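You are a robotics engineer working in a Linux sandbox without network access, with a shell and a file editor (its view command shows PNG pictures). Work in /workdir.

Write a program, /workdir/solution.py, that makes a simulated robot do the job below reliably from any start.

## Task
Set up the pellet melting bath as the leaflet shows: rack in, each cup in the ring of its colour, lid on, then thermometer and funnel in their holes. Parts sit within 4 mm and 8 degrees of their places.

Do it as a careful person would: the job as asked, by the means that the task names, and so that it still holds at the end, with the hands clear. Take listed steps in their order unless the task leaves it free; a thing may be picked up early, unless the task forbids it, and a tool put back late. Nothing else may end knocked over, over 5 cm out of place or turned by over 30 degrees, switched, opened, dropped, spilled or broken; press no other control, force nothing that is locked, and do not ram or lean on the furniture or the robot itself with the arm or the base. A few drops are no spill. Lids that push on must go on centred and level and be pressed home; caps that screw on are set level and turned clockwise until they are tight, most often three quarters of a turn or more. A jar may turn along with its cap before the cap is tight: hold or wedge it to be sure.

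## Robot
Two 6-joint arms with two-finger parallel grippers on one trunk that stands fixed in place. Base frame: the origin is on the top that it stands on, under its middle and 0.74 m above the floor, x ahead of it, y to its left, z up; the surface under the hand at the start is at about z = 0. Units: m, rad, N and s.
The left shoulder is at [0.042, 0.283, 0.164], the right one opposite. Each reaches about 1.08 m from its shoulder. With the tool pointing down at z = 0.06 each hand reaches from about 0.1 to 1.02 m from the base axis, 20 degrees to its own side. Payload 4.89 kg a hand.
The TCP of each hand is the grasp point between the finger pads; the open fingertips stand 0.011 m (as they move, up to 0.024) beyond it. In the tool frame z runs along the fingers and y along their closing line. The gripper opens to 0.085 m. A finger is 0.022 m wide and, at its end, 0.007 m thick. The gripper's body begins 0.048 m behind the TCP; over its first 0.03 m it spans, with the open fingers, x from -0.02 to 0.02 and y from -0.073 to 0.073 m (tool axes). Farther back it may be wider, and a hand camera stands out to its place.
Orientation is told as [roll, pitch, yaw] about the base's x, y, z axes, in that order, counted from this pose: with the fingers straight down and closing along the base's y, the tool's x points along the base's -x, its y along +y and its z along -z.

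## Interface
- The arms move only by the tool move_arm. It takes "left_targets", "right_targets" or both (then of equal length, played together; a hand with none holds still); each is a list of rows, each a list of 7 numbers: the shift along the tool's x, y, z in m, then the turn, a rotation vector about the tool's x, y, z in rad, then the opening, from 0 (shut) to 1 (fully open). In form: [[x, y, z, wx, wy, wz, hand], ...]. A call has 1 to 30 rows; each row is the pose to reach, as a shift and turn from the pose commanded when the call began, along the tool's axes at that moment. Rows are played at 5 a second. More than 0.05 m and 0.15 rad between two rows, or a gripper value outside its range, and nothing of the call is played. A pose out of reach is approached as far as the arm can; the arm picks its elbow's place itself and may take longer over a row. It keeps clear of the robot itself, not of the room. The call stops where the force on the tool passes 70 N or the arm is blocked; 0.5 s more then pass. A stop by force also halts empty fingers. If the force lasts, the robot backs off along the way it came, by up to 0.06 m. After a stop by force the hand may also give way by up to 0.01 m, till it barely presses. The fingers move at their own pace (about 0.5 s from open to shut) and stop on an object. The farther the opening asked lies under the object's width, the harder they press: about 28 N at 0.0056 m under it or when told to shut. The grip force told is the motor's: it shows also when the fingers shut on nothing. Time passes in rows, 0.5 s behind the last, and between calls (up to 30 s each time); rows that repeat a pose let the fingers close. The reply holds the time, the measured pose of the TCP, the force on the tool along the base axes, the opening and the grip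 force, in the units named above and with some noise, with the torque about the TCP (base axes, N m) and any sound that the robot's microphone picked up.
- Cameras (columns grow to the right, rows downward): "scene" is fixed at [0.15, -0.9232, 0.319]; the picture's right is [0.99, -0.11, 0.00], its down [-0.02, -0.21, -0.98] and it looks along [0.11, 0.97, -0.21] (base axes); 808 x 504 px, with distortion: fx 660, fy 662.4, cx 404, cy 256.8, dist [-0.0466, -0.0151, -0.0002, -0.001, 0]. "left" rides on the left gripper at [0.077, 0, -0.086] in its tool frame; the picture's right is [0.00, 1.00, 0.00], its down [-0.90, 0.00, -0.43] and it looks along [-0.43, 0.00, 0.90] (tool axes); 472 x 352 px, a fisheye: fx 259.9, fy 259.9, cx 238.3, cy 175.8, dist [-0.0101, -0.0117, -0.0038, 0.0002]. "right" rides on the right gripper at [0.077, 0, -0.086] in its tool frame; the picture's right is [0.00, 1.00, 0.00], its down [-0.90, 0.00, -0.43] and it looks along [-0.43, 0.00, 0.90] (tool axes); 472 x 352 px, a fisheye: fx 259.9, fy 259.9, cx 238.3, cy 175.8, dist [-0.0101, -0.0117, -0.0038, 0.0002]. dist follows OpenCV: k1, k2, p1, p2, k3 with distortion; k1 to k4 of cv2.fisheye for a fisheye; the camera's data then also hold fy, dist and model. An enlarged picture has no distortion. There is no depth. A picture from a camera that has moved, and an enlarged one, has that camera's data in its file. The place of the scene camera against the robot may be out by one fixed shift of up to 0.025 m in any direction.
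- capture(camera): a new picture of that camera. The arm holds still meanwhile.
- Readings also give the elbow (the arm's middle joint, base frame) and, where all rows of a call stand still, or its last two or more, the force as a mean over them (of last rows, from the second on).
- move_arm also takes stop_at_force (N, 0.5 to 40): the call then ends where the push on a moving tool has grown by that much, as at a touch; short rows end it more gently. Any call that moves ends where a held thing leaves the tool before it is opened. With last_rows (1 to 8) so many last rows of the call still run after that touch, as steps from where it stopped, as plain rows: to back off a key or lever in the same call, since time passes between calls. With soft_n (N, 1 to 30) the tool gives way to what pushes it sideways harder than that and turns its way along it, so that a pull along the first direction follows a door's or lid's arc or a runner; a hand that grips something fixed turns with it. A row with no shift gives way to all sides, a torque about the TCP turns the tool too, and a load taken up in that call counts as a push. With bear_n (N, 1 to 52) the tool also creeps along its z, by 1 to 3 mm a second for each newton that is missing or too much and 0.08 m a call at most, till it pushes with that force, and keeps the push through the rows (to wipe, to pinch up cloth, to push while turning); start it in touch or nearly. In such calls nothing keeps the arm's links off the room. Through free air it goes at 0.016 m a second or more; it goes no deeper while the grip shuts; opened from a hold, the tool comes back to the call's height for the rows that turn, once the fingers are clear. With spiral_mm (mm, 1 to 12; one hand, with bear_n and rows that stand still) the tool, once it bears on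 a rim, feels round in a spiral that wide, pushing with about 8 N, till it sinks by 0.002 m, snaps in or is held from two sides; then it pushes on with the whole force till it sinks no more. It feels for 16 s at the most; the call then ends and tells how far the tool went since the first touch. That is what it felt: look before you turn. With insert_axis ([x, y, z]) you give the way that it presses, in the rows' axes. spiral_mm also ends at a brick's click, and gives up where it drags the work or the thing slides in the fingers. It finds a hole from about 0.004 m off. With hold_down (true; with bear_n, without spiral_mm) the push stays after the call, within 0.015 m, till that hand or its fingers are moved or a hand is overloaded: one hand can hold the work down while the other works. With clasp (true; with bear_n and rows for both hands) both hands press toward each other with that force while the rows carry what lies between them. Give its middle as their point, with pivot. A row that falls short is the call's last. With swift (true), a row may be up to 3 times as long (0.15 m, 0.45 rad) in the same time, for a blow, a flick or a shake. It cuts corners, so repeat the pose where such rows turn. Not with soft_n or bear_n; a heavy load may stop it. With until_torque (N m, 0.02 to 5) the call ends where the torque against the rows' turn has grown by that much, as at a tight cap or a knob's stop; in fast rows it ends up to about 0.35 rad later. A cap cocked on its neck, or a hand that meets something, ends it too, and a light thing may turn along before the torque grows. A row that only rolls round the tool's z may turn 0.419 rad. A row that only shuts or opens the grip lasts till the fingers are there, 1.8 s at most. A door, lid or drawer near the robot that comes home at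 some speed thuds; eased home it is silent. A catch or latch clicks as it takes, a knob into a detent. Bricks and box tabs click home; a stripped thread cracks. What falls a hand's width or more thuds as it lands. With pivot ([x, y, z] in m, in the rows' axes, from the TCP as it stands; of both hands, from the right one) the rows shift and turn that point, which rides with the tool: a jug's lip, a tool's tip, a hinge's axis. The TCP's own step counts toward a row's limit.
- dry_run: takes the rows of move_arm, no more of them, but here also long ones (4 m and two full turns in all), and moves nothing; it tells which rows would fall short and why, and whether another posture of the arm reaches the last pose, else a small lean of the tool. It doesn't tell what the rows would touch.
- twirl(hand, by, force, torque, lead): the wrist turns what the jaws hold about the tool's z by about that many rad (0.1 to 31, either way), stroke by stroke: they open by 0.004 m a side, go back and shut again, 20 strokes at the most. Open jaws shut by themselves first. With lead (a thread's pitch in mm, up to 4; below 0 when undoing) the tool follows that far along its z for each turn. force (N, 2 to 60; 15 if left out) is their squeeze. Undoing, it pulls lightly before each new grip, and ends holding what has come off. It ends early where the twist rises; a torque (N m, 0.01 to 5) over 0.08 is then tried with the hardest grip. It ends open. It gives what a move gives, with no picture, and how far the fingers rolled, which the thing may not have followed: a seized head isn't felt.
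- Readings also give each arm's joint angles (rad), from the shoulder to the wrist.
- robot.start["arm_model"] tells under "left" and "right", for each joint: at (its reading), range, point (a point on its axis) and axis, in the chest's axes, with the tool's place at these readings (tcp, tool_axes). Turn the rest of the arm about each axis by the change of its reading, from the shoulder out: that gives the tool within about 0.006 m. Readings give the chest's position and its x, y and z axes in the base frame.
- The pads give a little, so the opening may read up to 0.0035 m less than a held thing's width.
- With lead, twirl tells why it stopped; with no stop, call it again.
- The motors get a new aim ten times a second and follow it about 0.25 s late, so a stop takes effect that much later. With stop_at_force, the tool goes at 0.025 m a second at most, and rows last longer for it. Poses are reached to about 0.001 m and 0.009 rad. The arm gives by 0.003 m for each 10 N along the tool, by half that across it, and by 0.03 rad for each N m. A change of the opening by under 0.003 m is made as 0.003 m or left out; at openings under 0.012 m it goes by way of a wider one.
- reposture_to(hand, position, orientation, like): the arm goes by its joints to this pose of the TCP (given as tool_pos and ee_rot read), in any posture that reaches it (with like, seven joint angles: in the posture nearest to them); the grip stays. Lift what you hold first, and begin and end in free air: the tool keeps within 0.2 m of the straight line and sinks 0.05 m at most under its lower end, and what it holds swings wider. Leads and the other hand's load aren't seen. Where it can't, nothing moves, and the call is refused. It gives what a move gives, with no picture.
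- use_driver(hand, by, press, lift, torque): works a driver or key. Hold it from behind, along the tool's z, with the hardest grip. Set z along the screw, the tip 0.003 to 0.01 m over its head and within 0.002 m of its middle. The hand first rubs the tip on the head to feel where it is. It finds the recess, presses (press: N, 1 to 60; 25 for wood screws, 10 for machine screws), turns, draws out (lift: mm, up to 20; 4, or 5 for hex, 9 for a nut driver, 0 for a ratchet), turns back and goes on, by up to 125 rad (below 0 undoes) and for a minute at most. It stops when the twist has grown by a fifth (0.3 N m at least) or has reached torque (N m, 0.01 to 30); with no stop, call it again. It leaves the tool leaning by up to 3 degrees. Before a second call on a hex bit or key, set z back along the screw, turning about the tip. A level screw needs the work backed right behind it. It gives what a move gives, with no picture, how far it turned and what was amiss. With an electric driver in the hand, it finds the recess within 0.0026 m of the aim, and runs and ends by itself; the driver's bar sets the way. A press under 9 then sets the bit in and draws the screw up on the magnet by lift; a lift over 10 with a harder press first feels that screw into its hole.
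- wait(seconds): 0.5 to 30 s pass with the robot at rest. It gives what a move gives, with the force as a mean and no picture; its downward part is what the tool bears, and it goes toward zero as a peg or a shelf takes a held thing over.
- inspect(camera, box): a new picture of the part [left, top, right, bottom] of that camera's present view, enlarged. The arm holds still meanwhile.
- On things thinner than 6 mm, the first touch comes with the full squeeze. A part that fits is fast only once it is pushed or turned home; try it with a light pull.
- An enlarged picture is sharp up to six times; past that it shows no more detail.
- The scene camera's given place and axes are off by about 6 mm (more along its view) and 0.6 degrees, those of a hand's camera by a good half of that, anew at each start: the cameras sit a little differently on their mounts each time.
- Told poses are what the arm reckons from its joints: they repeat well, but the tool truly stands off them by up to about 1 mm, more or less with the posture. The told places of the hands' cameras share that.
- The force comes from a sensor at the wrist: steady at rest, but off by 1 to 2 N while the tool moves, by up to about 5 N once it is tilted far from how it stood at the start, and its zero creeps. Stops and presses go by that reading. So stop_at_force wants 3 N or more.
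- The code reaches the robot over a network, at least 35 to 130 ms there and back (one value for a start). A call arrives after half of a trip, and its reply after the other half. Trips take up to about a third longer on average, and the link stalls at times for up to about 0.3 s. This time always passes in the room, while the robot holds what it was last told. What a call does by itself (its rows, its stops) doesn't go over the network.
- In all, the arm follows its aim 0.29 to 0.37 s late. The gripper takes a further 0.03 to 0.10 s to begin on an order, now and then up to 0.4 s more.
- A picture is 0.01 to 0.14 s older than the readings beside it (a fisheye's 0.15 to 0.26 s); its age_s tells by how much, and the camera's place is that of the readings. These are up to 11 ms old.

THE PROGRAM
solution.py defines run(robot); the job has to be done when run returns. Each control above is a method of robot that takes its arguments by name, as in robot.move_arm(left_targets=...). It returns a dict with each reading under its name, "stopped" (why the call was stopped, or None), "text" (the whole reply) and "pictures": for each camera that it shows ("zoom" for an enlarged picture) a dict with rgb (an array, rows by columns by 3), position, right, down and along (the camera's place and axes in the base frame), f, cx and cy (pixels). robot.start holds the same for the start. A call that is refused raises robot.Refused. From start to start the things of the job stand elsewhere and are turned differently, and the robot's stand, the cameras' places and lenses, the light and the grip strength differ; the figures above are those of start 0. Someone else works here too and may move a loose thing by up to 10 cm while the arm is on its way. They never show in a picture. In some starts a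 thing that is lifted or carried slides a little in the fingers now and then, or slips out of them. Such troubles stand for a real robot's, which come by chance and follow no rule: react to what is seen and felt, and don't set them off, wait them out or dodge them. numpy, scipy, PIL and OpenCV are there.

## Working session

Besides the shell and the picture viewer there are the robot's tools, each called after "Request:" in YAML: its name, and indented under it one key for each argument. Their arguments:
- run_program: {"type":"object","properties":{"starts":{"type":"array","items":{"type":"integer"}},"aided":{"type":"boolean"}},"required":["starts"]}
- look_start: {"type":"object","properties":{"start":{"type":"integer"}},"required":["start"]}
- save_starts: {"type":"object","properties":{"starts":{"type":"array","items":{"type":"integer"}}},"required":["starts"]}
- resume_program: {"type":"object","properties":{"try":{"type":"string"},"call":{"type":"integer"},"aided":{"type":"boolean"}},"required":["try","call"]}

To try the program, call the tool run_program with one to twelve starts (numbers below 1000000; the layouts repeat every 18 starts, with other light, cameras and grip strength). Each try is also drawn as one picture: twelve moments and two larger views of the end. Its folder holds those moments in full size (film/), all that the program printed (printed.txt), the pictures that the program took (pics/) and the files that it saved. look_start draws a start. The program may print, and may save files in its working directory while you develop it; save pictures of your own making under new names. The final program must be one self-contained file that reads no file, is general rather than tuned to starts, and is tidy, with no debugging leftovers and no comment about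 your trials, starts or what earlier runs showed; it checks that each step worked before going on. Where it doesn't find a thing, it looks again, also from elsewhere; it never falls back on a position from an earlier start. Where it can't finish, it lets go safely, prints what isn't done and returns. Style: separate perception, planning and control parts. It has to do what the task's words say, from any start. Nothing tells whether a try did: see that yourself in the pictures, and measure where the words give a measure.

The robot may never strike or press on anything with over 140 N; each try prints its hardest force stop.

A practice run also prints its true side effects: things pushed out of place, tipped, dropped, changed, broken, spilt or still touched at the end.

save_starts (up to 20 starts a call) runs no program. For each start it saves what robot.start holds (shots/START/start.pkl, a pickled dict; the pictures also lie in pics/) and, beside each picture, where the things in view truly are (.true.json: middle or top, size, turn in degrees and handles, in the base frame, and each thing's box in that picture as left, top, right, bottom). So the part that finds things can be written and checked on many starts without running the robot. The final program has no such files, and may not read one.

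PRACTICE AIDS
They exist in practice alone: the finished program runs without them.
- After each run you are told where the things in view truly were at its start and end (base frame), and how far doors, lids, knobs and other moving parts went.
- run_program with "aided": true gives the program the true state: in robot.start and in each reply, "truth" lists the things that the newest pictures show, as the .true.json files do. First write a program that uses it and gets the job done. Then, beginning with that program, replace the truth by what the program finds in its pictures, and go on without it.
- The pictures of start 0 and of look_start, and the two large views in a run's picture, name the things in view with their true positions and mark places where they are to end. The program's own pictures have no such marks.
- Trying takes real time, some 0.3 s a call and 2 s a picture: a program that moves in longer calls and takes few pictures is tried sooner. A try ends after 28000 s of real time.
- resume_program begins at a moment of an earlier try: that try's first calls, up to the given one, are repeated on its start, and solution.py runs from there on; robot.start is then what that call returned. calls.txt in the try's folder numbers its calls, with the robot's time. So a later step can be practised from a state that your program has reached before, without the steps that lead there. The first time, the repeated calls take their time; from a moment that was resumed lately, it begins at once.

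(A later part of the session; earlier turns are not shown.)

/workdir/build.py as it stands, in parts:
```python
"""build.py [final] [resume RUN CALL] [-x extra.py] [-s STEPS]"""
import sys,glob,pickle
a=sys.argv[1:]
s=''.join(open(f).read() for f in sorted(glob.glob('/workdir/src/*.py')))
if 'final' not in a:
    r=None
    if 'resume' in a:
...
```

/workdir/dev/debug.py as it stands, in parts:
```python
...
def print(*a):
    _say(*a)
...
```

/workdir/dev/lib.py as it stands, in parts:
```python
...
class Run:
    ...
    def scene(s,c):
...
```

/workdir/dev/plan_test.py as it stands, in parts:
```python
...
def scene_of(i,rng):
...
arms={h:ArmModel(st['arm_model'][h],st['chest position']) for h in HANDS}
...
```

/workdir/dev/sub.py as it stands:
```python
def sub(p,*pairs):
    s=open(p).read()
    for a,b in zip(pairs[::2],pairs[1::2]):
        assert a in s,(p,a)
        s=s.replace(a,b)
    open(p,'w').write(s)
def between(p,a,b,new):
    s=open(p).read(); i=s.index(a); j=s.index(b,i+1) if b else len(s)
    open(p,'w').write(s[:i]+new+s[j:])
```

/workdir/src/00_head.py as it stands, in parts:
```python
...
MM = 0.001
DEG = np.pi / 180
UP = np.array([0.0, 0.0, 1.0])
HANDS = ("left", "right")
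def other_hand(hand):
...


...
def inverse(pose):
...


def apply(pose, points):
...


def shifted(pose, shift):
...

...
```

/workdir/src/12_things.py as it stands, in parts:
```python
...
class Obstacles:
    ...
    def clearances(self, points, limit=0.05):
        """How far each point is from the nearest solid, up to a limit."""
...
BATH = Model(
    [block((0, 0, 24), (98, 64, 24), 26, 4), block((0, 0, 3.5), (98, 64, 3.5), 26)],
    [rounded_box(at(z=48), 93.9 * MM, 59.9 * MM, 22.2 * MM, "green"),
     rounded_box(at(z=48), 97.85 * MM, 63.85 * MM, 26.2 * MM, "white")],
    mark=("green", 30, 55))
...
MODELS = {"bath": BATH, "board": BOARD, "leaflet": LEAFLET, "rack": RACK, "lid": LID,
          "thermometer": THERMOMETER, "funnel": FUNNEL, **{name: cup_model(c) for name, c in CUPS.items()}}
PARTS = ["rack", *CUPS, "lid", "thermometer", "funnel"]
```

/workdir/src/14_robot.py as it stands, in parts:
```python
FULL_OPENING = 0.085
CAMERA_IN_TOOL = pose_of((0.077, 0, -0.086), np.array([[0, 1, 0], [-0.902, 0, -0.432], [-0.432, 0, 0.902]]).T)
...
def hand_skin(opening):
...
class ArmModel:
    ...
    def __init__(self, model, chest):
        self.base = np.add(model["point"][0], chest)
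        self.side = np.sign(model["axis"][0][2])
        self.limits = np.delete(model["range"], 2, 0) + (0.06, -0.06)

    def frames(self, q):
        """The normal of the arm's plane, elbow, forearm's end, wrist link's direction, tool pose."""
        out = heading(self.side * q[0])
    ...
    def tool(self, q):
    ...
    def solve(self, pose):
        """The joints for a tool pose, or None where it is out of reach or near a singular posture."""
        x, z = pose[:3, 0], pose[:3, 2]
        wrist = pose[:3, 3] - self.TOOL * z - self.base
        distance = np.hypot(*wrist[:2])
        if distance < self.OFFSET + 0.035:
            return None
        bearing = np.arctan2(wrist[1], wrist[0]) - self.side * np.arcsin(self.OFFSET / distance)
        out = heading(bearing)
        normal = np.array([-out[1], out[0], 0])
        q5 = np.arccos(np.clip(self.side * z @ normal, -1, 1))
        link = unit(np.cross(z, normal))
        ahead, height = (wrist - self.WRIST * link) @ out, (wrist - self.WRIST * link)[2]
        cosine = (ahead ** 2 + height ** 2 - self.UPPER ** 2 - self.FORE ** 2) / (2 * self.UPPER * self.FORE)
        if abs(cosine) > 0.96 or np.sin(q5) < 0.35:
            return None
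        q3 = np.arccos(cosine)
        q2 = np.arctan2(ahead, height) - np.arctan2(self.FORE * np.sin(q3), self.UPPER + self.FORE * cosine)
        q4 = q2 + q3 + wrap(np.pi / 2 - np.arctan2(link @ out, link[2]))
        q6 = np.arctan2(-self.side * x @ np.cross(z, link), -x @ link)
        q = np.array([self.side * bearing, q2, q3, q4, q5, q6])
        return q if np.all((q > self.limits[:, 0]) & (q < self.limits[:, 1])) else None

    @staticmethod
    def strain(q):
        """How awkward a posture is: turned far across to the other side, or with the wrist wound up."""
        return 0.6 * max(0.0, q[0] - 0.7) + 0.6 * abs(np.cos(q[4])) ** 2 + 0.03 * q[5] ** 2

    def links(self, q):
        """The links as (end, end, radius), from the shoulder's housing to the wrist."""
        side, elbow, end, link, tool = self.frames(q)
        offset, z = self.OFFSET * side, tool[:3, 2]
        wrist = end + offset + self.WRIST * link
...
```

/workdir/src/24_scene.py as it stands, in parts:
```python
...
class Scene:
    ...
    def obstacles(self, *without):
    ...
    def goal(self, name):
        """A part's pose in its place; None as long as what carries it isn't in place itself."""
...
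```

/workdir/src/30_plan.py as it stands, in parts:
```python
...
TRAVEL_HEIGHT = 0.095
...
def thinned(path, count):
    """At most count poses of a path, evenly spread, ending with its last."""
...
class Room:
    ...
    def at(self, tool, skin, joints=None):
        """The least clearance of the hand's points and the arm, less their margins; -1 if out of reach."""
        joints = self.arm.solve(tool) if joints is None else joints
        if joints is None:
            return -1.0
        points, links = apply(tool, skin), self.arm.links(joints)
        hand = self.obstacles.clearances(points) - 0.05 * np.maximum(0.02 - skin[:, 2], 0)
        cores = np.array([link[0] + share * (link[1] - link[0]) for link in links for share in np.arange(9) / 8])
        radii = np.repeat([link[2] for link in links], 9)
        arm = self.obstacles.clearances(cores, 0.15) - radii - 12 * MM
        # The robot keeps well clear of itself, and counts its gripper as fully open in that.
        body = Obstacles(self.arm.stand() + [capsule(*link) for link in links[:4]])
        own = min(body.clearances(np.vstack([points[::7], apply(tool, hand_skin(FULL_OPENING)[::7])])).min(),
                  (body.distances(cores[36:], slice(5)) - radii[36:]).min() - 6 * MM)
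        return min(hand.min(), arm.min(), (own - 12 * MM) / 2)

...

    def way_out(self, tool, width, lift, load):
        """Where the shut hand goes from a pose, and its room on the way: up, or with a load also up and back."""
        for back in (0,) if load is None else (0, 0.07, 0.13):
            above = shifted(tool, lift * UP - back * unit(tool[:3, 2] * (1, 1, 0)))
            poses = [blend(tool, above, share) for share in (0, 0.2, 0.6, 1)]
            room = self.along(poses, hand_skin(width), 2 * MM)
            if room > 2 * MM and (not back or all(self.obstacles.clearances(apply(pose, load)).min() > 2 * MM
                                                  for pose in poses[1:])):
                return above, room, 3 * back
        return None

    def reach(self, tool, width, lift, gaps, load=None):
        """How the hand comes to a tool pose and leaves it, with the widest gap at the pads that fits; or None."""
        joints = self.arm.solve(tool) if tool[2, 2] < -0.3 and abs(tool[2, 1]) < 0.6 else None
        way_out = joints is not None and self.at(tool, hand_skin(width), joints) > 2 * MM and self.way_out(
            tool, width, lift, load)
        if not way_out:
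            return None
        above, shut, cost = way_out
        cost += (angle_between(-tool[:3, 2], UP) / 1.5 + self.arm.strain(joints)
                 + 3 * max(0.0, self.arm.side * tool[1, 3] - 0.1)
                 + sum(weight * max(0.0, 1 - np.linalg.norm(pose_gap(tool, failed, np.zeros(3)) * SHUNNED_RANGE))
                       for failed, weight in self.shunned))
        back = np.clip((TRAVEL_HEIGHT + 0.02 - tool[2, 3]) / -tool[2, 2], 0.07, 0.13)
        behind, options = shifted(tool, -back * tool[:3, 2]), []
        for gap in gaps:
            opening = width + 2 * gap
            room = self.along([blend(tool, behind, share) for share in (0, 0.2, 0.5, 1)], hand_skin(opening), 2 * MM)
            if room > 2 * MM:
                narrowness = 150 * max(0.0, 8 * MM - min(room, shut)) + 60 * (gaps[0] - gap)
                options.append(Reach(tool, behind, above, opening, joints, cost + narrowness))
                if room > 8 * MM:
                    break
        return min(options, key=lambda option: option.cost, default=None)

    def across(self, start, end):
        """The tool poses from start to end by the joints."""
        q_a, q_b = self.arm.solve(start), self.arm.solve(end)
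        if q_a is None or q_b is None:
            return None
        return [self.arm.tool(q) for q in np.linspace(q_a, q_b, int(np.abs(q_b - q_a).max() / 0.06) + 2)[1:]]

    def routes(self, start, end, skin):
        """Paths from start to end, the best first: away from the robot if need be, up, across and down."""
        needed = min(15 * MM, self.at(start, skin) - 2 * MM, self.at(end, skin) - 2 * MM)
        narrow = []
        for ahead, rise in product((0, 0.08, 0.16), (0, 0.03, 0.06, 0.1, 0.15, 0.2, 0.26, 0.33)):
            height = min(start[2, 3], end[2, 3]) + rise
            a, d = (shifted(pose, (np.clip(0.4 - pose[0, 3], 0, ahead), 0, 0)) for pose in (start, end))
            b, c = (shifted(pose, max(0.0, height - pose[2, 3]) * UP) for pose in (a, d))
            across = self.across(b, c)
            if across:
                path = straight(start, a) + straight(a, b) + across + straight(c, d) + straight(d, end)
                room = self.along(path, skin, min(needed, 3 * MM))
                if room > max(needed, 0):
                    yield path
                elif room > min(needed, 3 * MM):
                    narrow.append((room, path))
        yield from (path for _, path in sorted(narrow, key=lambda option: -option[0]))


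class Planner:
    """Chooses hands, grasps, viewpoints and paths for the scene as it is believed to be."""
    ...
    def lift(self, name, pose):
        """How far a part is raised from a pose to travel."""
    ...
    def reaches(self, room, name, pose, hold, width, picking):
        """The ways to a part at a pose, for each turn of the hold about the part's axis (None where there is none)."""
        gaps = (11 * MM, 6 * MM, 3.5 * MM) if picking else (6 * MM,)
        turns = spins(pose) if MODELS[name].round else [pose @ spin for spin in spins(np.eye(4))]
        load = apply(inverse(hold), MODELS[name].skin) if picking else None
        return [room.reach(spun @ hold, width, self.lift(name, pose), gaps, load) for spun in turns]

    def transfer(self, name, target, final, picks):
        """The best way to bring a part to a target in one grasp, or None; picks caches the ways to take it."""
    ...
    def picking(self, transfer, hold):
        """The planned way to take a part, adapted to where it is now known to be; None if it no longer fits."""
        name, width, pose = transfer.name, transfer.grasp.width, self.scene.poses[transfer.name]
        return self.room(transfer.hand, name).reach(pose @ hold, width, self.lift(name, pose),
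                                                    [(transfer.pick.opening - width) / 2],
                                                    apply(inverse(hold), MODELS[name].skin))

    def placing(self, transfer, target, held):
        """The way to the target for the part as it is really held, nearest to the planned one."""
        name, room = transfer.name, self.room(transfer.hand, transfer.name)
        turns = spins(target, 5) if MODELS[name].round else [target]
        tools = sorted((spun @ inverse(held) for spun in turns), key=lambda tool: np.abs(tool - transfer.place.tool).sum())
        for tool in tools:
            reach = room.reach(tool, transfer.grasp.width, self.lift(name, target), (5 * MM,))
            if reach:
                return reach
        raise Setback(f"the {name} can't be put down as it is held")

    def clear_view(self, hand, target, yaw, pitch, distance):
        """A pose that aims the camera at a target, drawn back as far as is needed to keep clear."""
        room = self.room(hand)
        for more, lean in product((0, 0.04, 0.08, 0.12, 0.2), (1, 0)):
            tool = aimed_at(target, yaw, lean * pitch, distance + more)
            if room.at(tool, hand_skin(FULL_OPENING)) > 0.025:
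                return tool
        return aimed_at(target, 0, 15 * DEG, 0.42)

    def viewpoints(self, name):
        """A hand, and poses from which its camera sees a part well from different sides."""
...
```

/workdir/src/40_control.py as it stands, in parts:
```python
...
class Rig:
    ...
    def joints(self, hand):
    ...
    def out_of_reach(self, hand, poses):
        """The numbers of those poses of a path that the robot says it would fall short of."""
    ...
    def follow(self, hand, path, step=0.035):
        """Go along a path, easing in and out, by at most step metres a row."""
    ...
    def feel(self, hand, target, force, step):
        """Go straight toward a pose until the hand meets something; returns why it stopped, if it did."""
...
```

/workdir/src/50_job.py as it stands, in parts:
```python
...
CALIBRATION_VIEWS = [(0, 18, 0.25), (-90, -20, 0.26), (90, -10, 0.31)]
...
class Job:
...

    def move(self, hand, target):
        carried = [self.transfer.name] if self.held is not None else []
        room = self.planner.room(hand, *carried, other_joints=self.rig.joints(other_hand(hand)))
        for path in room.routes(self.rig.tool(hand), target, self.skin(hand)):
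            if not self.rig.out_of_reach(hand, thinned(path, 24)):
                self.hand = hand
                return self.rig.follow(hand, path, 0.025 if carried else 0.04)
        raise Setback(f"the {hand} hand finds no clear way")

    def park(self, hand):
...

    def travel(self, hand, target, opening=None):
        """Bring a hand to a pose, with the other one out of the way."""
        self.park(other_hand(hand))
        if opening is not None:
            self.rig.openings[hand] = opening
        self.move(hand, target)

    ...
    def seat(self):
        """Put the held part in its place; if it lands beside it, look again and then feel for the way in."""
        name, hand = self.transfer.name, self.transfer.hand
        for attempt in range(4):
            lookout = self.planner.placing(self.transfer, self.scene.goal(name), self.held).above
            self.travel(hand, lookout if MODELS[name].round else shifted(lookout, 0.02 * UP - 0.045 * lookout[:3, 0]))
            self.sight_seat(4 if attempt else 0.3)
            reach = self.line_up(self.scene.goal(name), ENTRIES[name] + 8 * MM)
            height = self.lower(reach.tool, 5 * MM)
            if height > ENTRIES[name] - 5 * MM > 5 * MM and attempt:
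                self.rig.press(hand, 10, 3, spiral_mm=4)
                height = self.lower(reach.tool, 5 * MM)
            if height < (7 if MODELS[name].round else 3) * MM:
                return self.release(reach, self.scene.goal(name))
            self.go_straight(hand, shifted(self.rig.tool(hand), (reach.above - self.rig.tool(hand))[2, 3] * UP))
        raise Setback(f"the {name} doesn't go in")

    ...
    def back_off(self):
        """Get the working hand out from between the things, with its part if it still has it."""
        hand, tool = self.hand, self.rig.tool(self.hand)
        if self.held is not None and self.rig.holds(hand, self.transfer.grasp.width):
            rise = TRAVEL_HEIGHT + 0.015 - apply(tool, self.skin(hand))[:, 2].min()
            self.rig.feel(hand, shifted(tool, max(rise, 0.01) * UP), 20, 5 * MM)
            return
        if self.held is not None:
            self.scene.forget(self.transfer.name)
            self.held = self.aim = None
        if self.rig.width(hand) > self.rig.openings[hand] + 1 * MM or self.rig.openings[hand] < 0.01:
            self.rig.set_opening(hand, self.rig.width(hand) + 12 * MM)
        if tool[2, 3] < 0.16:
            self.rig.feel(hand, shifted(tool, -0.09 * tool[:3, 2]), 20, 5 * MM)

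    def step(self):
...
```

```bash
cd /workdir && sed -n '/^26[5-9] /p;/^27[0-9] /p;/^31[0-9] /p;/^32[0-3] /p' runs/015_start7/moves.txt | cut -c1-200; grep -h "extra" runs/015_start*/log.txt | cut -c1-150; grep -n "leant" runs/01[0-4]*/log.txt | head; grep -E "^(276|279)" runs/015_start7/calls.txt | cut -c1-300
```

```text
268 right rows=6 g=60.0 {} -> [0.2283, -0.2768, 0.1149] [0.002, 0.64, 0.012] w=0.0605 gf=0.0 F=[1.7, -1.5, 0.1] None 
271 right rows=9 g=60.0 {} -> [0.1858, -0.2776, 0.0571] [0.002, 0.641, 0.004] w=0.0605 gf=0.0 F=[1.2, -0.5, -0.1] None 
273 right rows=6 g=60.0 {} -> [0.1834, -0.2776, 0.0543] [0.002, 0.64, 0.012] w=0.0605 gf=0.1 F=[0.8, -0.5, -0.1] None 
274 right rows=7 g=60.0 {'stop_at_force': 6} -> [0.165, -0.2774, 0.0304] [0.0, 0.632, 0.01] w=0.0605 gf=0.1 F=[1.8, -0.4, 0.1] None 
275 right rows=2 g=30.0 {} -> [0.1651, -0.2774, 0.0305] [0.0, 0.632, 0.01] w=0.0375 gf=36.8 F=[1.7, -0.4, -0.1] None 
276 right rows=14 g=30.0 {} -> [0.1684, -0.277, 0.1258] [-0.006, 0.621, 0.007] w=0.0375 gf=37.6 F=[11.6, -1.6, -13.1] None 
279 right rows=18 g=30.0 {} -> [0.3228, -0.0355, 0.1247] [-0.035, 0.562, 0.78] w=0.0375 gf=36.7 F=[-0.3, -0.2, 0.9] None 
310 left rows=8 g=85.0 {} -> [0.41, 0.3804, 0.4199] [-0.002, 0.002, 0.002] w=0.0853 gf=0.0 F=[-0.4, -0.4, -0.4] None 
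314 right rows=21 g=60.0 {} -> [0.4192, 0.0599, 0.1045] [0.002, 1.016, 0.785] w=0.0605 gf=0.1 F=[0.6, -1.2, 2.3] None 
317 right rows=19 g=60.0 {'stop_at_force': 20} -> [0.4579, 0.0987, 0.1397] [0.002, 1.014, 0.785] w=0.0605 gf=0.1 F=[0.2, -0.3, 1.8] None 
318 right rows=19 g=85.0 {'stop_at_force': 20} -> [0.4587, 0.099, 0.1403] [0.002, 1.011, 0.785] w=0.0853 gf=0.0 F=[0.0, -1.9, 2.5] None 
319 right rows=19 g=85.0 {'stop_at_force': 20} -> [0.4583, 0.0989, 0.1399] [0.002, 1.014, 0.785] w=0.0853 gf=0.1 F=[-0.7, -1.0, 1.9] None 
320 right rows=19 g=85.0 {'stop_at_force': 20} -> [0.4594, 0.0995, 0.1409] [-0.003, 1.005, 0.782] w=0.0853 gf=0.0 F=[-0.9, -0.8, 0.9] None 
321 right rows=19 g=85.0 {'stop_at_force': 20} -> [0.4592, 0.0996, 0.142] [-0.002, 1.005, 0.782] w=0.0853 gf=0.1 F=[-1.0, -1.0, 0.9] None 
322 right rows=18 g=85.0 {'stop_at_force': 20} -> [0.4598, 0.0989, 0.1429] [-0.002, 1.004, 0.782] w=0.0853 gf=0.0 F=[-0.2, -0.6, 0.6] None 
323 right rows=19 g=85.0 {'stop_at_force': 20} -> [0.46, 0.1001, 0.1439] [0.005, 0.997, 0.789] w=0.0853 gf=0.1 F=[0.1, -0.7, 1.0] None 
[276|65|481]    extra {'the right upper arm leant on something, up to 17 N': ''}
[279|65|488]    extra {'the right upper arm leant on something, up to 15 N': ''}
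runs/012_start8/log.txt:267:[294|46|696]    extra {'the left wrist leant on something, up to 25 N': '', 'head pan, tilt': [-0.208, 1.119], 'stops so far': 1}
runs/012_start8/log.txt:270:[295|46|697]    extra {'the left wrist leant on something, up to 74 N': '', 'head pan, tilt': [-0.208, 1.119], 'hardest press of base, trunk or arm so far': '74 N', 'stops so far': 2}
runs/012_start8/log.txt:279:[310|48|723]    extra {'the left wrist leant on something, up to 170 N': '', 'head pan, tilt': [-0.208, 1.119], 'hardest press of base, trunk or arm so far': '74 N', 'stops so far': 3}
runs/012_start8/log.txt:289:[325|50|750]    extra {'the left wrist leant on something, up to 80 N': '', 'head pan, tilt': [-0.208, 1.119], 'hardest press of base, trunk or arm so far': '79 N', 'stops so far': 4}
runs/012_start8/log.txt:299:[340|52|775]    extra {'the left wrist leant on something, up to 64 N': '', 'head pan, tilt': [-0.208, 1.119], 'hardest press of base, trunk or arm so far': '79 N', 'stops so far': 5}
runs/012_start8/log.txt:309:[355|55|800]    extra {'the left wrist leant on something, up to 100 N': '', 'head pan, tilt': [-0.208, 1.119], 'hardest press of base, trunk or arm so far': '79 N', 'stops so far': 6}
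runs/012_start8/log.txt:319:[370|57|825]    extra {'the left wrist leant on something, up to 237 N': '', 'head pan, tilt': [-0.208, 1.119], 'hardest press of base, trunk or arm so far': '79 N', 'stops so far': 7}
276 361.6 s move_arm
279 366.5 s move_arm
```

View /workdir/runs/015_start7/film.png

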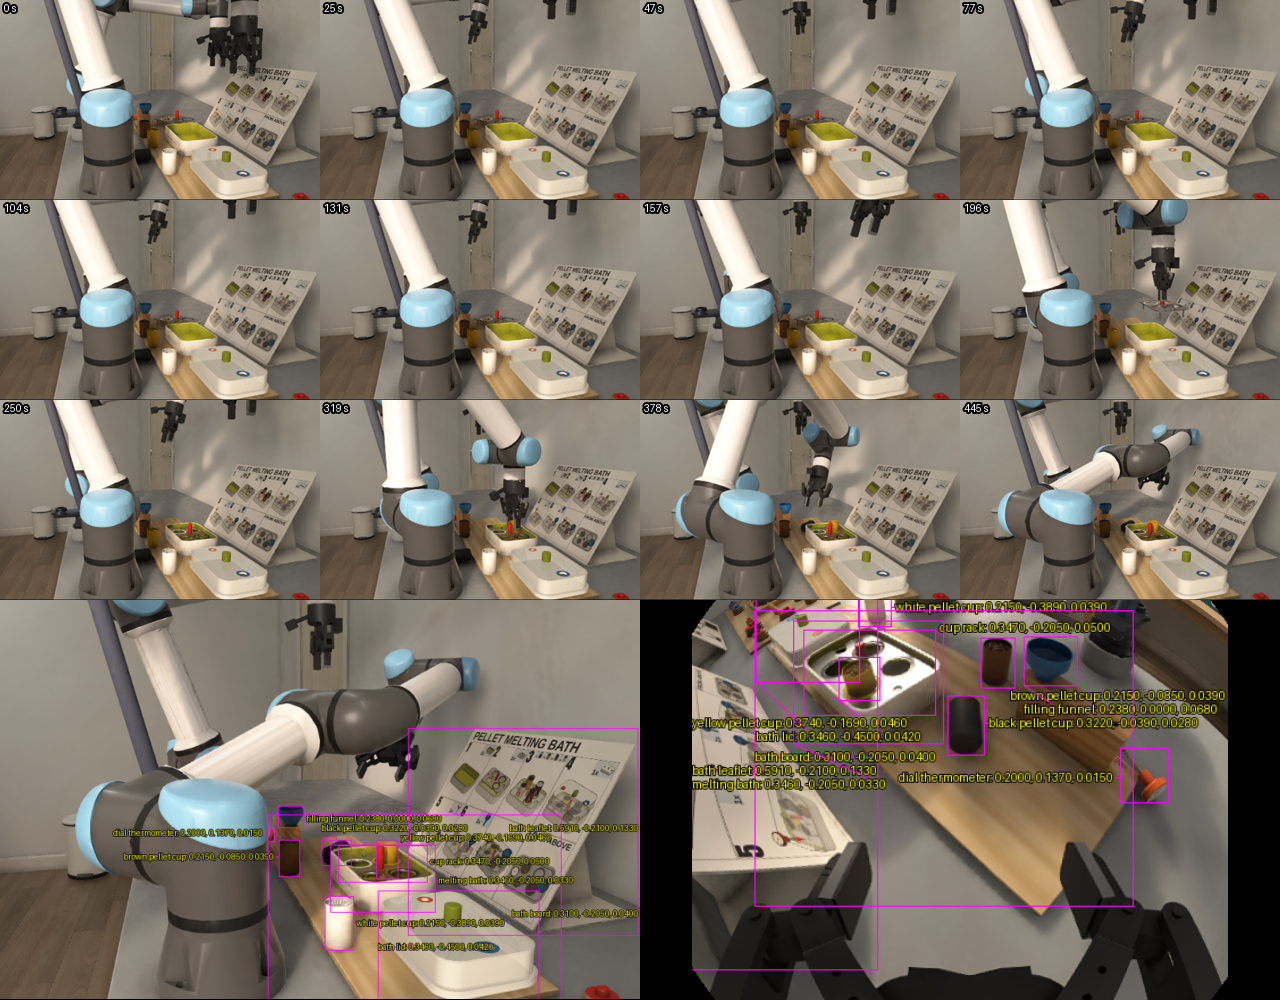

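```bash
cd /workdir && export OMP_NUM_THREADS=1 OPENBLAS_NUM_THREADS=1 && python - <<'E'
exec(open('dev/sub.py').read())
sub('src/14_robot.py',
'''        self.limits = np.delete(model["range"], 2, 0) + (0.06, -0.06)
''','''        self.limits = np.delete(model["range"], 2, 0) + (0.06, -0.06)
        # Near a stretched elbow or a straight wrist the joints would race.
        self.limits[2, 0], self.limits[4] = 0.29, (0.36, np.pi - 0.36)
''',
'''        if abs(cosine) > 0.96 or np.sin(q5) < 0.35:
''','''        if abs(cosine) > 1:
''',
'''    @staticmethod
    def strain''','''    def relaxed(self, q):
        """The tool pose of the nearest posture that is safely within the limits."""
        return self.tool(np.clip(q, self.limits[:, 0] + 0.03, self.limits[:, 1] - 0.03))

    @staticmethod
    def strain''')
sub('src/30_plan.py',
'''body.clearances(np.vstack([points[::7], apply(tool, hand_skin(FULL_OPENING)[::7])])).min(),''',
'''body.clearances(np.vstack([points[::7], apply(tool, hand_skin(FULL_OPENING)[::7])]), 0.1).min(),''',
'''    def way_out(self, tool, width, lift, load):
        """Where the shut hand goes from a pose, and its room on the way: up, or with a load also up and back."""
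        for back in (0,) if load is None else (0, 0.07, 0.13):
''','''    def way_out(self, tool, width, lift, load, picking):
        """Where a load is carried above a pose, the room on the way and its cost; a pick may also draw it back."""
        for back in (0, 0.07, 0.13) if picking else (0,):
''',
'''            if room > 2 * MM and (not back or all(self.obstacles.clearances(apply(pose, load)).min() > 2 * MM
                                                  for pose in poses[1:])):
''','''            if room > 2 * MM and all(self.at(pose, load) > 2 * MM for pose in poses[1 if back else -1:]):
''',
'''    def reach(self, tool, width, lift, gaps, load=None):''','''    def reach(self, tool, width, lift, gaps, load, picking):''',
'''            tool, width, lift, load)
''','''            tool, width, lift, load, picking)
''',
'''        needed = min(15 * MM, self.at(start, skin) - 2 * MM, self.at(end, skin) - 2 * MM)
        narrow = []
''','''        if self.at(end, skin) < 0:
            return
        needed = min(15 * MM, self.at(start, skin) - 2 * MM, self.at(end, skin) - 2 * MM)
        narrow = []
''',
'''    def across(self''','''    def withdrawal(self, tool, skin):
        """The pose back along the fingers that is clearest of the things, and high enough for unknown ones."""
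        return max((shifted(tool, -back * tool[:3, 2]) for back in np.arange(0, 0.13, 0.02)), key=lambda pose: (
            min(self.at(pose, skin), 0.02) + 0.1 * min(apply(pose, skin)[:, 2].min() - TRAVEL_HEIGHT, 0)))

    def across(self''',
'''        load = apply(inverse(hold), MODELS[name].skin) if picking else None
        return [room.reach(spun @ hold, width, self.lift(name, pose), gaps, load) for spun in turns]
''','''        load = apply(inverse(hold), MODELS[name].skin)
        return [room.reach(spun @ hold, width, self.lift(name, pose), gaps, load, picking) for spun in turns]
''',
'''                                                    apply(inverse(hold), MODELS[name].skin))
''','''                                                    apply(inverse(hold), MODELS[name].skin), True)
''',
'''            reach = room.reach(tool, transfer.grasp.width, self.lift(name, target), (5 * MM,))
''','''            reach = room.reach(tool, transfer.grasp.width, self.lift(name, target), (5 * MM,),
                               apply(held, MODELS[name].skin), False)
''',
'''    def clear_view(self''','''    def lookout(self, transfer, held):
        """The pose from which the camera sees both a held part and its seat; a long part is held a little aside."""
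        model = MODELS[transfer.name]
        above = self.placing(transfer, self.scene.goal(transfer.name), held).above
        aside = shifted(above, 0.02 * UP - 0.045 * above[:3, 0])
        skin = np.vstack([hand_skin(transfer.grasp.width), apply(held, model.skin)])
        return above if model.round or self.room(transfer.hand, transfer.name).at(aside, skin) < 5 * MM else aside

    def clear_view(self''')
sub('src/50_job.py',
'''    def move(self, hand, target):
        carried = [self.transfer.name] if self.held is not None else []
        room = self.planner.room(hand, *carried, other_joints=self.rig.joints(other_hand(hand)))
        for path in room.routes(self.rig.tool(hand), target, self.skin(hand)):
            if not self.rig.out_of_reach(hand, thinned(path, 24)):
                self.hand = hand
                return self.rig.follow(hand, path, 0.025 if carried else 0.04)
''','''    def room(self, hand):
        carried = [] if self.held is None else [self.transfer.name]
        return self.planner.room(hand, *carried, other_joints=self.rig.joints(other_hand(hand)))

    def move(self, hand, target):
        arm, start = self.rig.arms[hand], self.rig.tool(hand)
        if arm.solve(start) is None:
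            start = arm.relaxed(self.rig.joints(hand))
        for path in self.room(hand).routes(start, target, self.skin(hand)):
            if not self.rig.out_of_reach(hand, thinned(path, 24)):
                self.hand = hand
                return self.rig.follow(hand, path, 0.04 if self.held is None else 0.025)
''',
'''    def travel(self, hand, target, opening=None):
        """Bring a hand to a pose, with the other one out of the way."""
        self.park(other_hand(hand))
''','''    def make_way(self, hand):
        """Park the other hand; this one goes first if it is in the way of that."""
        try:
            self.park(other_hand(hand))
        except Setback:
            if self.held is not None:
                raise
            self.park(hand)
            self.park(other_hand(hand))

    def travel(self, hand, target, opening=None):
        """Bring a hand to a pose, with the other one out of the way."""
        self.make_way(hand)
''',
'''            lookout = self.planner.placing(self.transfer, self.scene.goal(name), self.held).above
            self.travel(hand, lookout if MODELS[name].round else shifted(lookout, 0.02 * UP - 0.045 * lookout[:3, 0]))
''','''            self.travel(hand, self.planner.lookout(self.transfer, self.held))
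''',
'''        self.park(other_hand(hand))
        path = []
''','''        self.make_way(hand)
        path = []
''',
'''        if tool[2, 3] < 0.16:
            self.rig.feel(hand, shifted(tool, -0.09 * tool[:3, 2]), 20, 5 * MM)
''','''        self.rig.feel(hand, self.room(hand).withdrawal(tool, self.skin(hand)), 20, 5 * MM)
''')
E
cat > dev/view_test.py <<'E'
__name__='x'
exec(open('/workdir/dev/plan_test.py').read())
for i in (0,1,4,7,8):
    sc=scene_of(i,np.random.default_rng(i)); P=Planner(arms,sc); o=[]
    for n in PARTS:
        try: h,v=P.viewpoints(n); o.append(n[:5]+':'+h[0])
        except Setback: o.append(n[:5]+':NONE')
    b=sc.poses['bath']
    print(i,o,[[int(np.linalg.norm(apply(P.clear_view(h,apply(b,BATH.mark),arms[h].side*y*DEG,p*DEG,d),CAMERA_IN_TOOL[:3,3])-apply(b,BATH.mark))*100+.5) for y,p,d in CALIBRATION_VIEWS] for h in HANDS])
E
python dev/view_test.py & python dev/plan_real.py 012_start1 012_start14 012_start16 012_start9 015_start7 015_start8 012_start2; wait
```

```text
0 ['rack:l', 'yello:r', 'black:r', 'white:r', 'brown:r', 'lid:r', 'therm:l', 'funne:l'] [[25, 26, 31], [25, 26, 31]]
1 ['rack:l', 'yello:r', 'black:r', 'white:r', 'brown:l', 'lid:r', 'therm:l', 'funne:l'] [[25, 26, 31], [25, 26, 31]]
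4 ['rack:l', 'yello:r', 'black:r', 'white:r', 'brown:l', 'lid:r', 'therm:l', 'funne:l'] [[25, 26, 31], [25, 26, 31]]
7 ['rack:l', 'yello:r', 'black:r', 'white:r', 'brown:r', 'lid:r', 'therm:l', 'funne:r'] [[25, 26, 31], [25, 26, 31]]
8 ['rack:l', 'yello:r', 'black:r', 'white:r', 'brown:l', 'lid:r', 'therm:l', 'funne:l'] [[25, 26, 31], [25, 26, 31]]
012_start1 ['bath', 'board', 'leaflet', 'lid', 'rack', 'funnel', 'thermometer', 'yellow cup', 'black cup', 'brown cup', 'white cup'] (array([204.99, 267.56,  19.59]), array([-0.  ,  1.  , -0.01]))
012_start1 rack:l b0 c0.1 | yello:l b0 c0.1 | black:r b0 c0.2 | white:r b0 c0.2 | brown:l b0 c0.2 | lid:r b0 c0.2 | therm:r(stage 261,381) b90 c6.3 | therm:l b30 c1.7 | funne:l b0 c0.2 16s
012_start14 ['bath', 'board', 'leaflet', 'lid', 'rack', 'funnel', 'thermometer', 'yellow cup', 'black cup', 'brown cup', 'white cup'] (array([167.66, 274.11,   1.74]), array([0.91, 0.32, 0.28]))
012_start14 rack:l b0 c0.2 | yello:r b-15 c1.1 | black:l b0 c0.3 | white:r b0 c0.7 | brown:l b0 c0.2 | lid:r b0 c0.1 | therm:l b15 c1.9 | funne:l b0 c0.3 15s
012_start16 ['bath', 'board', 'leaflet', 'lid', 'rack', 'funnel', 'thermometer', 'yellow cup', 'black cup', 'brown cup', 'white cup'] (array([212.59, 150.27,   9.9 ]), array([-0.02,  0.98,  0.19]))
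012_start16 rack:l b0 c0.5 | yello:r b0 c0.1 | black:r b0 c0.1 | white:l b0 c1.4 | brown:r b0 c0.0 | lid:r b0 c0.1 | therm:r b60 c2.6 | funne:r b0 c0.3 14s
012_start9 ['bath', 'board', 'leaflet', 'lid', 'rack', 'funnel', 'thermometer', 'yellow cup', 'black cup', 'brown cup', 'white cup'] (array([164.73, 244.85,   1.86]), array([0.07, 0.98, 0.18]))
012_start9 rack:l b0 c0.5 | yello:l b0 c0.3 | black:r b0 c0.1 | white:r b-15 c1.2 | brown:r b0 c0.2 | lid:r b0 c0.1 | therm:l(stage 241,301) w16 b90 c5.9 | therm:l b30 c1.7 | funne:r b0 c0.3 13s
015_start7 ['bath', 'board', 'leaflet', 'lid', 'rack', 'funnel', 'thermometer', 'yellow cup', 'black cup', 'brown cup', 'white cup'] (array([188.49,  93.12,   5.94]), array([0.37, 0.92, 0.15]))
015_start7 rack:r b0 c0.1 | yello:r b0 c0.1 | black:r(stage 359,99) b60 c2.9 | black:r b0 c0.2 | white:r b15 c1.6 | brown:r b0 c0.5 | lid:r b0 c0.1 | therm:l b45 c3.0 | funne:r b0 c0.5 18s
015_start8 ['bath', 'board', 'leaflet', 'lid', 'rack', 'funnel', 'thermometer', 'yellow cup', 'black cup', 'brown cup', 'white cup'] (array([170.41, 327.84,   7.98]), array([ 0.56, -0.79,  0.24]))
015_start8 rack:r b0 c0.4 | yello:r b0 c0.1 | black:l b0 c0.4 | white:r b30 c3.1 | brown:r b0 c0.3 | lid:r b0 c0.1 | therm:l(stage 161,341) w11 b-90 c6.7 | therm:l b30 c2.0 | funne:l b0 c0.4 16s
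012_start2 ['bath', 'board', 'leaflet', 'lid', 'rack', 'funnel', 'thermometer', 'yellow cup', 'black cup', 'brown cup', 'white cup'] (array([196.19, 176.66,   9.63]), array([0.12, 0.99, 0.09]))
012_start2 rack:l b0 c0.6 | yello:r b0 c0.1 | black:r b0 c0.0 | white:r b-15 c1.0 | brown:r b0 c0.0 | lid:r b0 c0.1 | therm:r b60 c3.0 | funne:r b0 c0.3 12s
```

```bash
cd /workdir && python build.py
```

```text
2190 lines
```

Request:
run_program:
  starts: [1,2,8,9,12,14,16,7,4,0]
  aided: true

```text
start 1: the program ran to its end; ended at 1022 s after 561 calls; force stops 0; side effects: none; picture: runs/016_start1/film.png
truly, at the start (base frame, m): cup rack middle [0.395, 0.24, 0.043], turned -105.0 degrees; white pellet cup middle [0.226, -0.196, 0.039], turned 68.0 degrees; brown pellet cup middle [0.217, 0.066, 0.039], turned 21.0 degrees; yellow pellet cup middle [0.453, -0.018, 0.03], turned 28.0 degrees; black pellet cup middle [0.229, -0.276, 0.039], turned 11.0 degrees; bath lid middle [0.371, -0.216, 0.042], turned -178.0 degrees; dial thermometer middle [0.207, 0.317, 0.015], turned -180.0 degrees; filling funnel middle [0.238, 0.2, 0.068], turned -90.0 degrees; bath leaflet middle [0.601, 0.053, 0.133], turned -90.0 degrees; melting bath middle [0.346, -0.005, 0.033], turned -90.0 degrees; bath board middle [0.31, -0.005, 0.04], turned -90.0 degrees
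truly, at the end (base frame, m): bath lid middle [0.345, -0.004, 0.083], turned -90.0 degrees; dial thermometer middle [0.344, 0.072, 0.076], turned 49.0 degrees; filling funnel middle [0.345, -0.08, 0.082], turned -133.0 degrees; red-jointed horn segment middle [0.413, -0.431, 0.026], turned -109.0 degrees; red-jointed horn segment middle [0.324, -0.469, 0.027], turned -62.0 degrees; red-jointed horn segment middle [0.415, -0.52, 0.027], turned -81.0 degrees; red-jointed horn tip middle [0.333, -0.567, 0.036], turned -125.0 degrees; red-jointed horn segment middle [0.245, -0.496, 0.026], turned -104.0 degrees
Setback: the yellow cup isn't where it should be
Setback: there is no safe way to move the thermometer
The bath is set up.

start 2: the program ran to its end; ended at 578 s after 356 calls; force stops 0; side effects: none; picture: runs/016_start2/film.png
truly, at the start (base frame, m): cup rack middle [0.393, 0.163, 0.039], turned 94.0 degrees; white pellet cup middle [0.242, -0.428, 0.039], turned 86.0 degrees; brown pellet cup middle [0.203, -0.176, 0.039], turned 43.0 degrees; yellow pellet cup middle [0.211, -0.254, 0.039], turned 103.0 degrees; black pellet cup middle [0.452, -0.165, 0.03], turned 97.0 degrees; bath lid middle [0.346, -0.35, 0.042], turned -90.0 degrees; dial thermometer middle [0.202, 0.224, 0.015], turned 170.0 degrees; filling funnel middle [0.238, 0.1, 0.068], turned -90.0 degrees; bath leaflet middle [0.599, -0.113, 0.133], turned -92.0 degrees; melting bath middle [0.346, -0.105, 0.033], turned -90.0 degrees; bath board middle [0.31, -0.105, 0.04], turned -90.0 degrees; red-jointed horn segment middle [0.413, -0.531, 0.026], turned -109.0 degrees
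truly, at the end (base frame, m): bath lid middle [0.345, -0.104, 0.083], turned -90.0 degrees; dial thermometer middle [0.346, -0.028, 0.076], turned 19.0 degrees; filling funnel middle [0.346, -0.18, 0.082], turned -135.0 degrees; red-jointed horn segment middle [0.413, -0.531, 0.026], turned -109.0 degrees; red-jointed horn segment middle [0.324, -0.569, 0.027], turned -62.0 degrees
Setback: the hand met something on its way to the thermometer
The bath is set up.

start 8: the program ran to its end; ended at 708 s after 442 calls; force stops 0; side effects: none; picture: runs/016_start8/film.png
truly, at the start (base frame, m): cup rack middle [0.339, 0.114, 0.039], turned 0.0 degrees; white pellet cup middle [0.155, -0.337, 0.039], turned 6.0 degrees; brown pellet cup middle [0.162, 0.053, 0.039], turned -124.0 degrees; yellow pellet cup middle [0.19, -0.147, 0.039], turned 26.0 degrees; black pellet cup middle [0.18, -0.078, 0.039], turned 108.0 degrees; bath lid middle [0.296, -0.3, 0.042], turned -90.0 degrees; dial thermometer middle [0.201, 0.287, 0.017], turned 32.0 degrees; filling funnel middle [0.188, 0.15, 0.068], turned -90.0 degrees; bath leaflet middle [0.56, -0.024, 0.133], turned -91.0 degrees; melting bath middle [0.296, -0.055, 0.033], turned -90.0 degrees; bath board middle [0.26, -0.055, 0.04], turned -90.0 degrees
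truly, at the end (base frame, m): bath lid middle [0.296, -0.054, 0.083], turned -90.0 degrees; dial thermometer middle [0.295, 0.024, 0.076], turned 55.0 degrees; filling funnel middle [0.296, -0.129, 0.082], turned -104.0 degrees; red-jointed horn segment middle [0.363, -0.48, 0.026], turned -109.0 degrees; red-jointed horn segment middle [0.275, -0.519, 0.027], turned -62.0 degrees; red-jointed horn segment middle [0.365, -0.57, 0.027], turned -81.0 degrees
Setback: the left arm didn't get through: stopped in row 8 (left hand): the held thing left the tool; the comm
Setback: something has moved: funnel
The bath is set up.

start 9: the program ran to its end; ended at 587 s after 361 calls; force stops 0; side effects: none; picture: runs/016_start9/film.png
truly, at the start (base frame, m): cup rack middle [0.376, 0.181, 0.043], turned 89.0 degrees; white pellet cup middle [0.231, -0.44, 0.039], turned -26.0 degrees; brown pellet cup middle [0.203, 0.022, 0.039], turned 50.0 degrees; yellow pellet cup middle [0.207, -0.088, 0.039], turned -178.0 degrees; black pellet cup middle [0.205, -0.193, 0.039], turned -79.0 degrees; bath lid middle [0.346, -0.35, 0.042], turned -90.0 degrees; filling funnel middle [0.238, 0.1, 0.068], turned -90.0 degrees; bath leaflet middle [0.603, -0.012, 0.133], turned -89.0 degrees; melting bath middle [0.346, -0.105, 0.033], turned -90.0 degrees
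truly, at the end (base frame, m): bath lid middle [0.346, -0.105, 0.083], turned -90.0 degrees; dial thermometer middle [0.347, -0.029, 0.076], turned -33.0 degrees; filling funnel middle [0.346, -0.181, 0.082], turned -135.0 degrees; red-jointed horn segment middle [0.413, -0.531, 0.026], turned -109.0 degrees; red-jointed horn segment middle [0.324, -0.569, 0.027], turned -62.0 degrees
Setback: something has moved: white cup
Setback: the thermometer isn't where it should be
The bath is set up.

start 12: the program ran to its end; ended at 524 s after 311 calls; force stops 0; side effects: none; picture: runs/016_start12/film.png
truly, at the start (base frame, m): cup rack middle [0.394, 0.092, 0.039], turned -172.0 degrees; white pellet cup middle [0.201, -0.062, 0.039], turned -6.0 degrees; brown pellet cup middle [0.219, 0.001, 0.039], turned 14.0 degrees; yellow pellet cup middle [0.208, -0.316, 0.039], turned 155.0 degrees; black pellet cup middle [0.458, -0.276, 0.03], turned -82.0 degrees; bath lid middle [0.346, -0.35, 0.042], turned -90.0 degrees; dial thermometer middle [0.213, 0.215, 0.015], turned -64.0 degrees; filling funnel middle [0.238, 0.1, 0.068], turned -90.0 degrees; bath leaflet middle [0.605, -0.09, 0.133], turned -90.0 degrees; red-jointed horn segment middle [0.413, -0.531, 0.026], turned -109.0 degrees; melting bath middle [0.346, -0.105, 0.033], turned -90.0 degrees
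truly, at the end (base frame, m): bath lid middle [0.346, -0.105, 0.083], turned -90.0 degrees; dial thermometer middle [0.346, -0.029, 0.076], turned 57.0 degrees; filling funnel middle [0.346, -0.181, 0.082], turned -135.0 degrees; red-jointed horn segment middle [0.413, -0.531, 0.026], turned -109.0 degrees; red-jointed horn segment middle [0.324, -0.569, 0.027], turned -62.0 degrees
The bath is set up.

start 14: the program ran to its end; ended at 1985 s after 1555 calls; force stops 0; side effects: none; picture: runs/016_start14/film.png
truly, at the start (base frame, m): cup rack middle [0.384, 0.17, 0.043], turned -46.0 degrees; white pellet cup middle [0.205, -0.29, 0.039], turned -113.0 degrees; brown pellet cup middle [0.457, 0.003, 0.03], turned -149.0 degrees; yellow pellet cup middle [0.232, -0.391, 0.039], turned -178.0 degrees; black pellet cup middle [0.232, -0.027, 0.039], turned 7.0 degrees; bath lid middle [0.346, -0.3, 0.042], turned -90.0 degrees; dial thermometer middle [0.212, 0.29, 0.016], turned 109.0 degrees; filling funnel middle [0.238, 0.15, 0.068], turned -90.0 degrees; bath leaflet middle [0.616, -0.053, 0.133], turned -91.0 degrees; melting bath middle [0.346, -0.055, 0.033], turned -90.0 degrees; bath board middle [0.31, -0.055, 0.04], turned -90.0 degrees
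truly, at the end (base frame, m): cup rack middle [0.347, -0.055, 0.05], turned -90.0 degrees; white pellet cup middle [0.205, -0.29, 0.039], turned -113.0 degrees; brown pellet cup middle [0.457, 0.003, 0.03], turned -149.0 degrees; yellow pellet cup middle [0.263, -0.442, 0.028], turned -156.0 degrees; black pellet cup middle [0.232, -0.027, 0.039], turned 8.0 degrees; bath lid middle [0.346, -0.3, 0.042], turned -90.0 degrees; dial thermometer middle [0.212, 0.29, 0.016], turned 109.0 degrees; filling funnel middle [0.238, 0.15, 0.068], turned -90.0 degrees; red-jointed horn segment middle [0.413, -0.481, 0.026], turned -109.0 degrees; red-jointed horn segment middle [0.324, -0.519, 0.027], turned -62.0 degrees; red-jointed horn segment middle [0.415, -0.57, 0.027], turned -81.0 degrees
Setback: the right arm didn't get through: stopped in row 9 (right hand): the held thing left the tool; the co
Setback: not in sight: yellow cup
Setback: the yellow cup hasn't been found
Not in place: yellow cup, black cup, white cup, brown cup, lid, thermometer, funnel

start 16: the program ran to its end; ended at 739 s after 465 calls; force stops 0; side effects: none; picture: runs/016_start16/film.png
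truly, at the start (base frame, m): cup rack middle [0.398, 0.202, 0.039], turned 158.0 degrees; white pellet cup middle [0.205, -0.383, 0.039], turned -4.0 degrees; brown pellet cup middle [0.455, -0.217, 0.03], turned 89.0 degrees; yellow pellet cup middle [0.235, -0.15, 0.039], turned 0.0 degrees; black pellet cup middle [0.206, -0.074, 0.039], turned 91.0 degrees; bath lid middle [0.346, -0.35, 0.042], turned -90.0 degrees; dial thermometer middle [0.211, 0.198, 0.02], turned -179.0 degrees; filling funnel middle [0.238, 0.1, 0.068], turned -90.0 degrees; bath leaflet middle [0.604, -0.123, 0.133], turned -90.0 degrees; melting bath middle [0.346, -0.105, 0.033], turned -90.0 degrees; bath board middle [0.31, -0.105, 0.04], turned -90.0 degrees
truly, at the end (base frame, m): bath lid middle [0.346, -0.106, 0.083], turned -90.0 degrees; dial thermometer middle [0.346, -0.03, 0.076], turned 101.0 degrees; filling funnel middle [0.345, -0.183, 0.082], turned -137.0 degrees; red-jointed horn segment middle [0.413, -0.531, 0.026], turned -109.0 degrees; red-jointed horn segment middle [0.324, -0.569, 0.027], turned -62.0 degrees
Setback: the right arm didn't get through: stopped in row 6 (right hand): the held thing left the tool; the co
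Setback: the thermometer doesn't go in
The bath is set up.

start 7: the program ran to its end; ended at 544 s after 343 calls; force stops 0; side effects: none; picture: runs/016_start7/film.png
truly, at the start (base frame, m): cup rack middle [0.379, 0.019, 0.043], turned -54.0 degrees; white pellet cup middle [0.215, -0.389, 0.039], turned -36.0 degrees; brown pellet cup middle [0.215, -0.085, 0.039], turned -168.0 degrees; yellow pellet cup middle [0.219, -0.194, 0.039], turned -62.0 degrees; black pellet cup middle [0.159, -0.279, 0.019], turned 90.0 degrees; bath lid middle [0.346, -0.45, 0.042], turned -90.0 degrees; dial thermometer middle [0.2, 0.137, 0.015], turned 135.0 degrees; filling funnel middle [0.238, 0.0, 0.068], turned -90.0 degrees; bath leaflet middle [0.591, -0.21, 0.133], turned -90.0 degrees; melting bath middle [0.346, -0.205, 0.033], turned -90.0 degrees; bath board middle [0.31, -0.205, 0.04], turned -90.0 degrees; red-jointed horn segment middle [0.413, -0.631, 0.026], turned -109.0 degrees; red-jointed horn segment middle [0.324, -0.669, 0.027], turned -62.0 degrees
truly, at the end (base frame, m): bath lid middle [0.346, -0.205, 0.083], turned -90.0 degrees; dial thermometer middle [0.346, -0.13, 0.076], turned -63.0 degrees; filling funnel middle [0.345, -0.281, 0.082], turned -135.0 degrees; bath leaflet middle [0.591, -0.21, 0.133], turned -90.0 degrees; melting bath middle [0.346, -0.205, 0.033], turned -90.0 degrees
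The bath is set up.

start 4: the program ran to its end; ended at 525 s after 315 calls; force stops 0; side effects: none; picture: runs/016_start4/film.png
truly, at the start (base frame, m): cup rack middle [0.324, 0.227, 0.039], turned -17.0 degrees; white pellet cup middle [0.175, -0.38, 0.039], turned 31.0 degrees; brown pellet cup middle [0.159, 0.003, 0.039], turned 89.0 degrees; yellow pellet cup middle [0.154, -0.251, 0.039], turned 16.0 degrees; black pellet cup middle [0.173, -0.314, 0.039], turned 44.0 degrees; bath lid middle [0.296, -0.35, 0.042], turned -90.0 degrees; dial thermometer middle [0.188, 0.195, 0.062], turned -90.0 degrees; filling funnel middle [0.188, 0.1, 0.068], turned -90.0 degrees; bath leaflet middle [0.503, -0.203, 0.133], turned -92.0 degrees; melting bath middle [0.296, -0.105, 0.033], turned -90.0 degrees; bath board middle [0.26, -0.105, 0.04], turned -90.0 degrees
truly, at the end (base frame, m): bath lid middle [0.297, -0.105, 0.083], turned -91.0 degrees; dial thermometer middle [0.298, -0.029, 0.076], turned -105.0 degrees; filling funnel middle [0.296, -0.181, 0.082], turned -136.0 degrees; bath leaflet middle [0.503, -0.203, 0.133], turned -92.0 degrees; red-jointed horn segment middle [0.363, -0.531, 0.026], turned -109.0 degrees
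Setback: the white cup isn't where it should be
The bath is set up.

start 0: the program ran to its end; ended at 549 s after 326 calls; force stops 0; side effects: none; picture: runs/016_start0/film.png
truly, at the start (base frame, m): cup rack middle [0.377, 0.183, 0.039], turned 81.0 degrees; white pellet cup middle [0.248, -0.119, 0.039], turned -87.0 degrees; brown pellet cup middle [0.212, -0.03, 0.039], turned -112.0 degrees; yellow pellet cup middle [0.212, -0.411, 0.039], turned -97.0 degrees; black pellet cup middle [0.205, -0.247, 0.039], turned 36.0 degrees; bath lid middle [0.346, -0.35, 0.042], turned -90.0 degrees; dial thermometer middle [0.25, 0.227, 0.015], turned 4.0 degrees; filling funnel middle [0.238, 0.1, 0.068], turned -90.0 degrees; bath leaflet middle [0.587, -0.149, 0.133], turned -84.0 degrees; melting bath middle [0.346, -0.105, 0.033], turned -90.0 degrees; bath board middle [0.31, -0.105, 0.04], turned -90.0 degrees
truly, at the end (base frame, m): bath lid middle [0.347, -0.105, 0.083], turned -91.0 degrees; dial thermometer middle [0.348, -0.03, 0.076], turned 123.0 degrees; filling funnel middle [0.345, -0.182, 0.082], turned -136.0 degrees; red-jointed horn segment middle [0.413, -0.531, 0.026], turned -109.0 degrees; bath leaflet middle [0.587, -0.149, 0.133], turned -84.0 degrees; red-jointed horn segment middle [0.324, -0.569, 0.027], turned -62.0 degrees
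The bath is set up.
```

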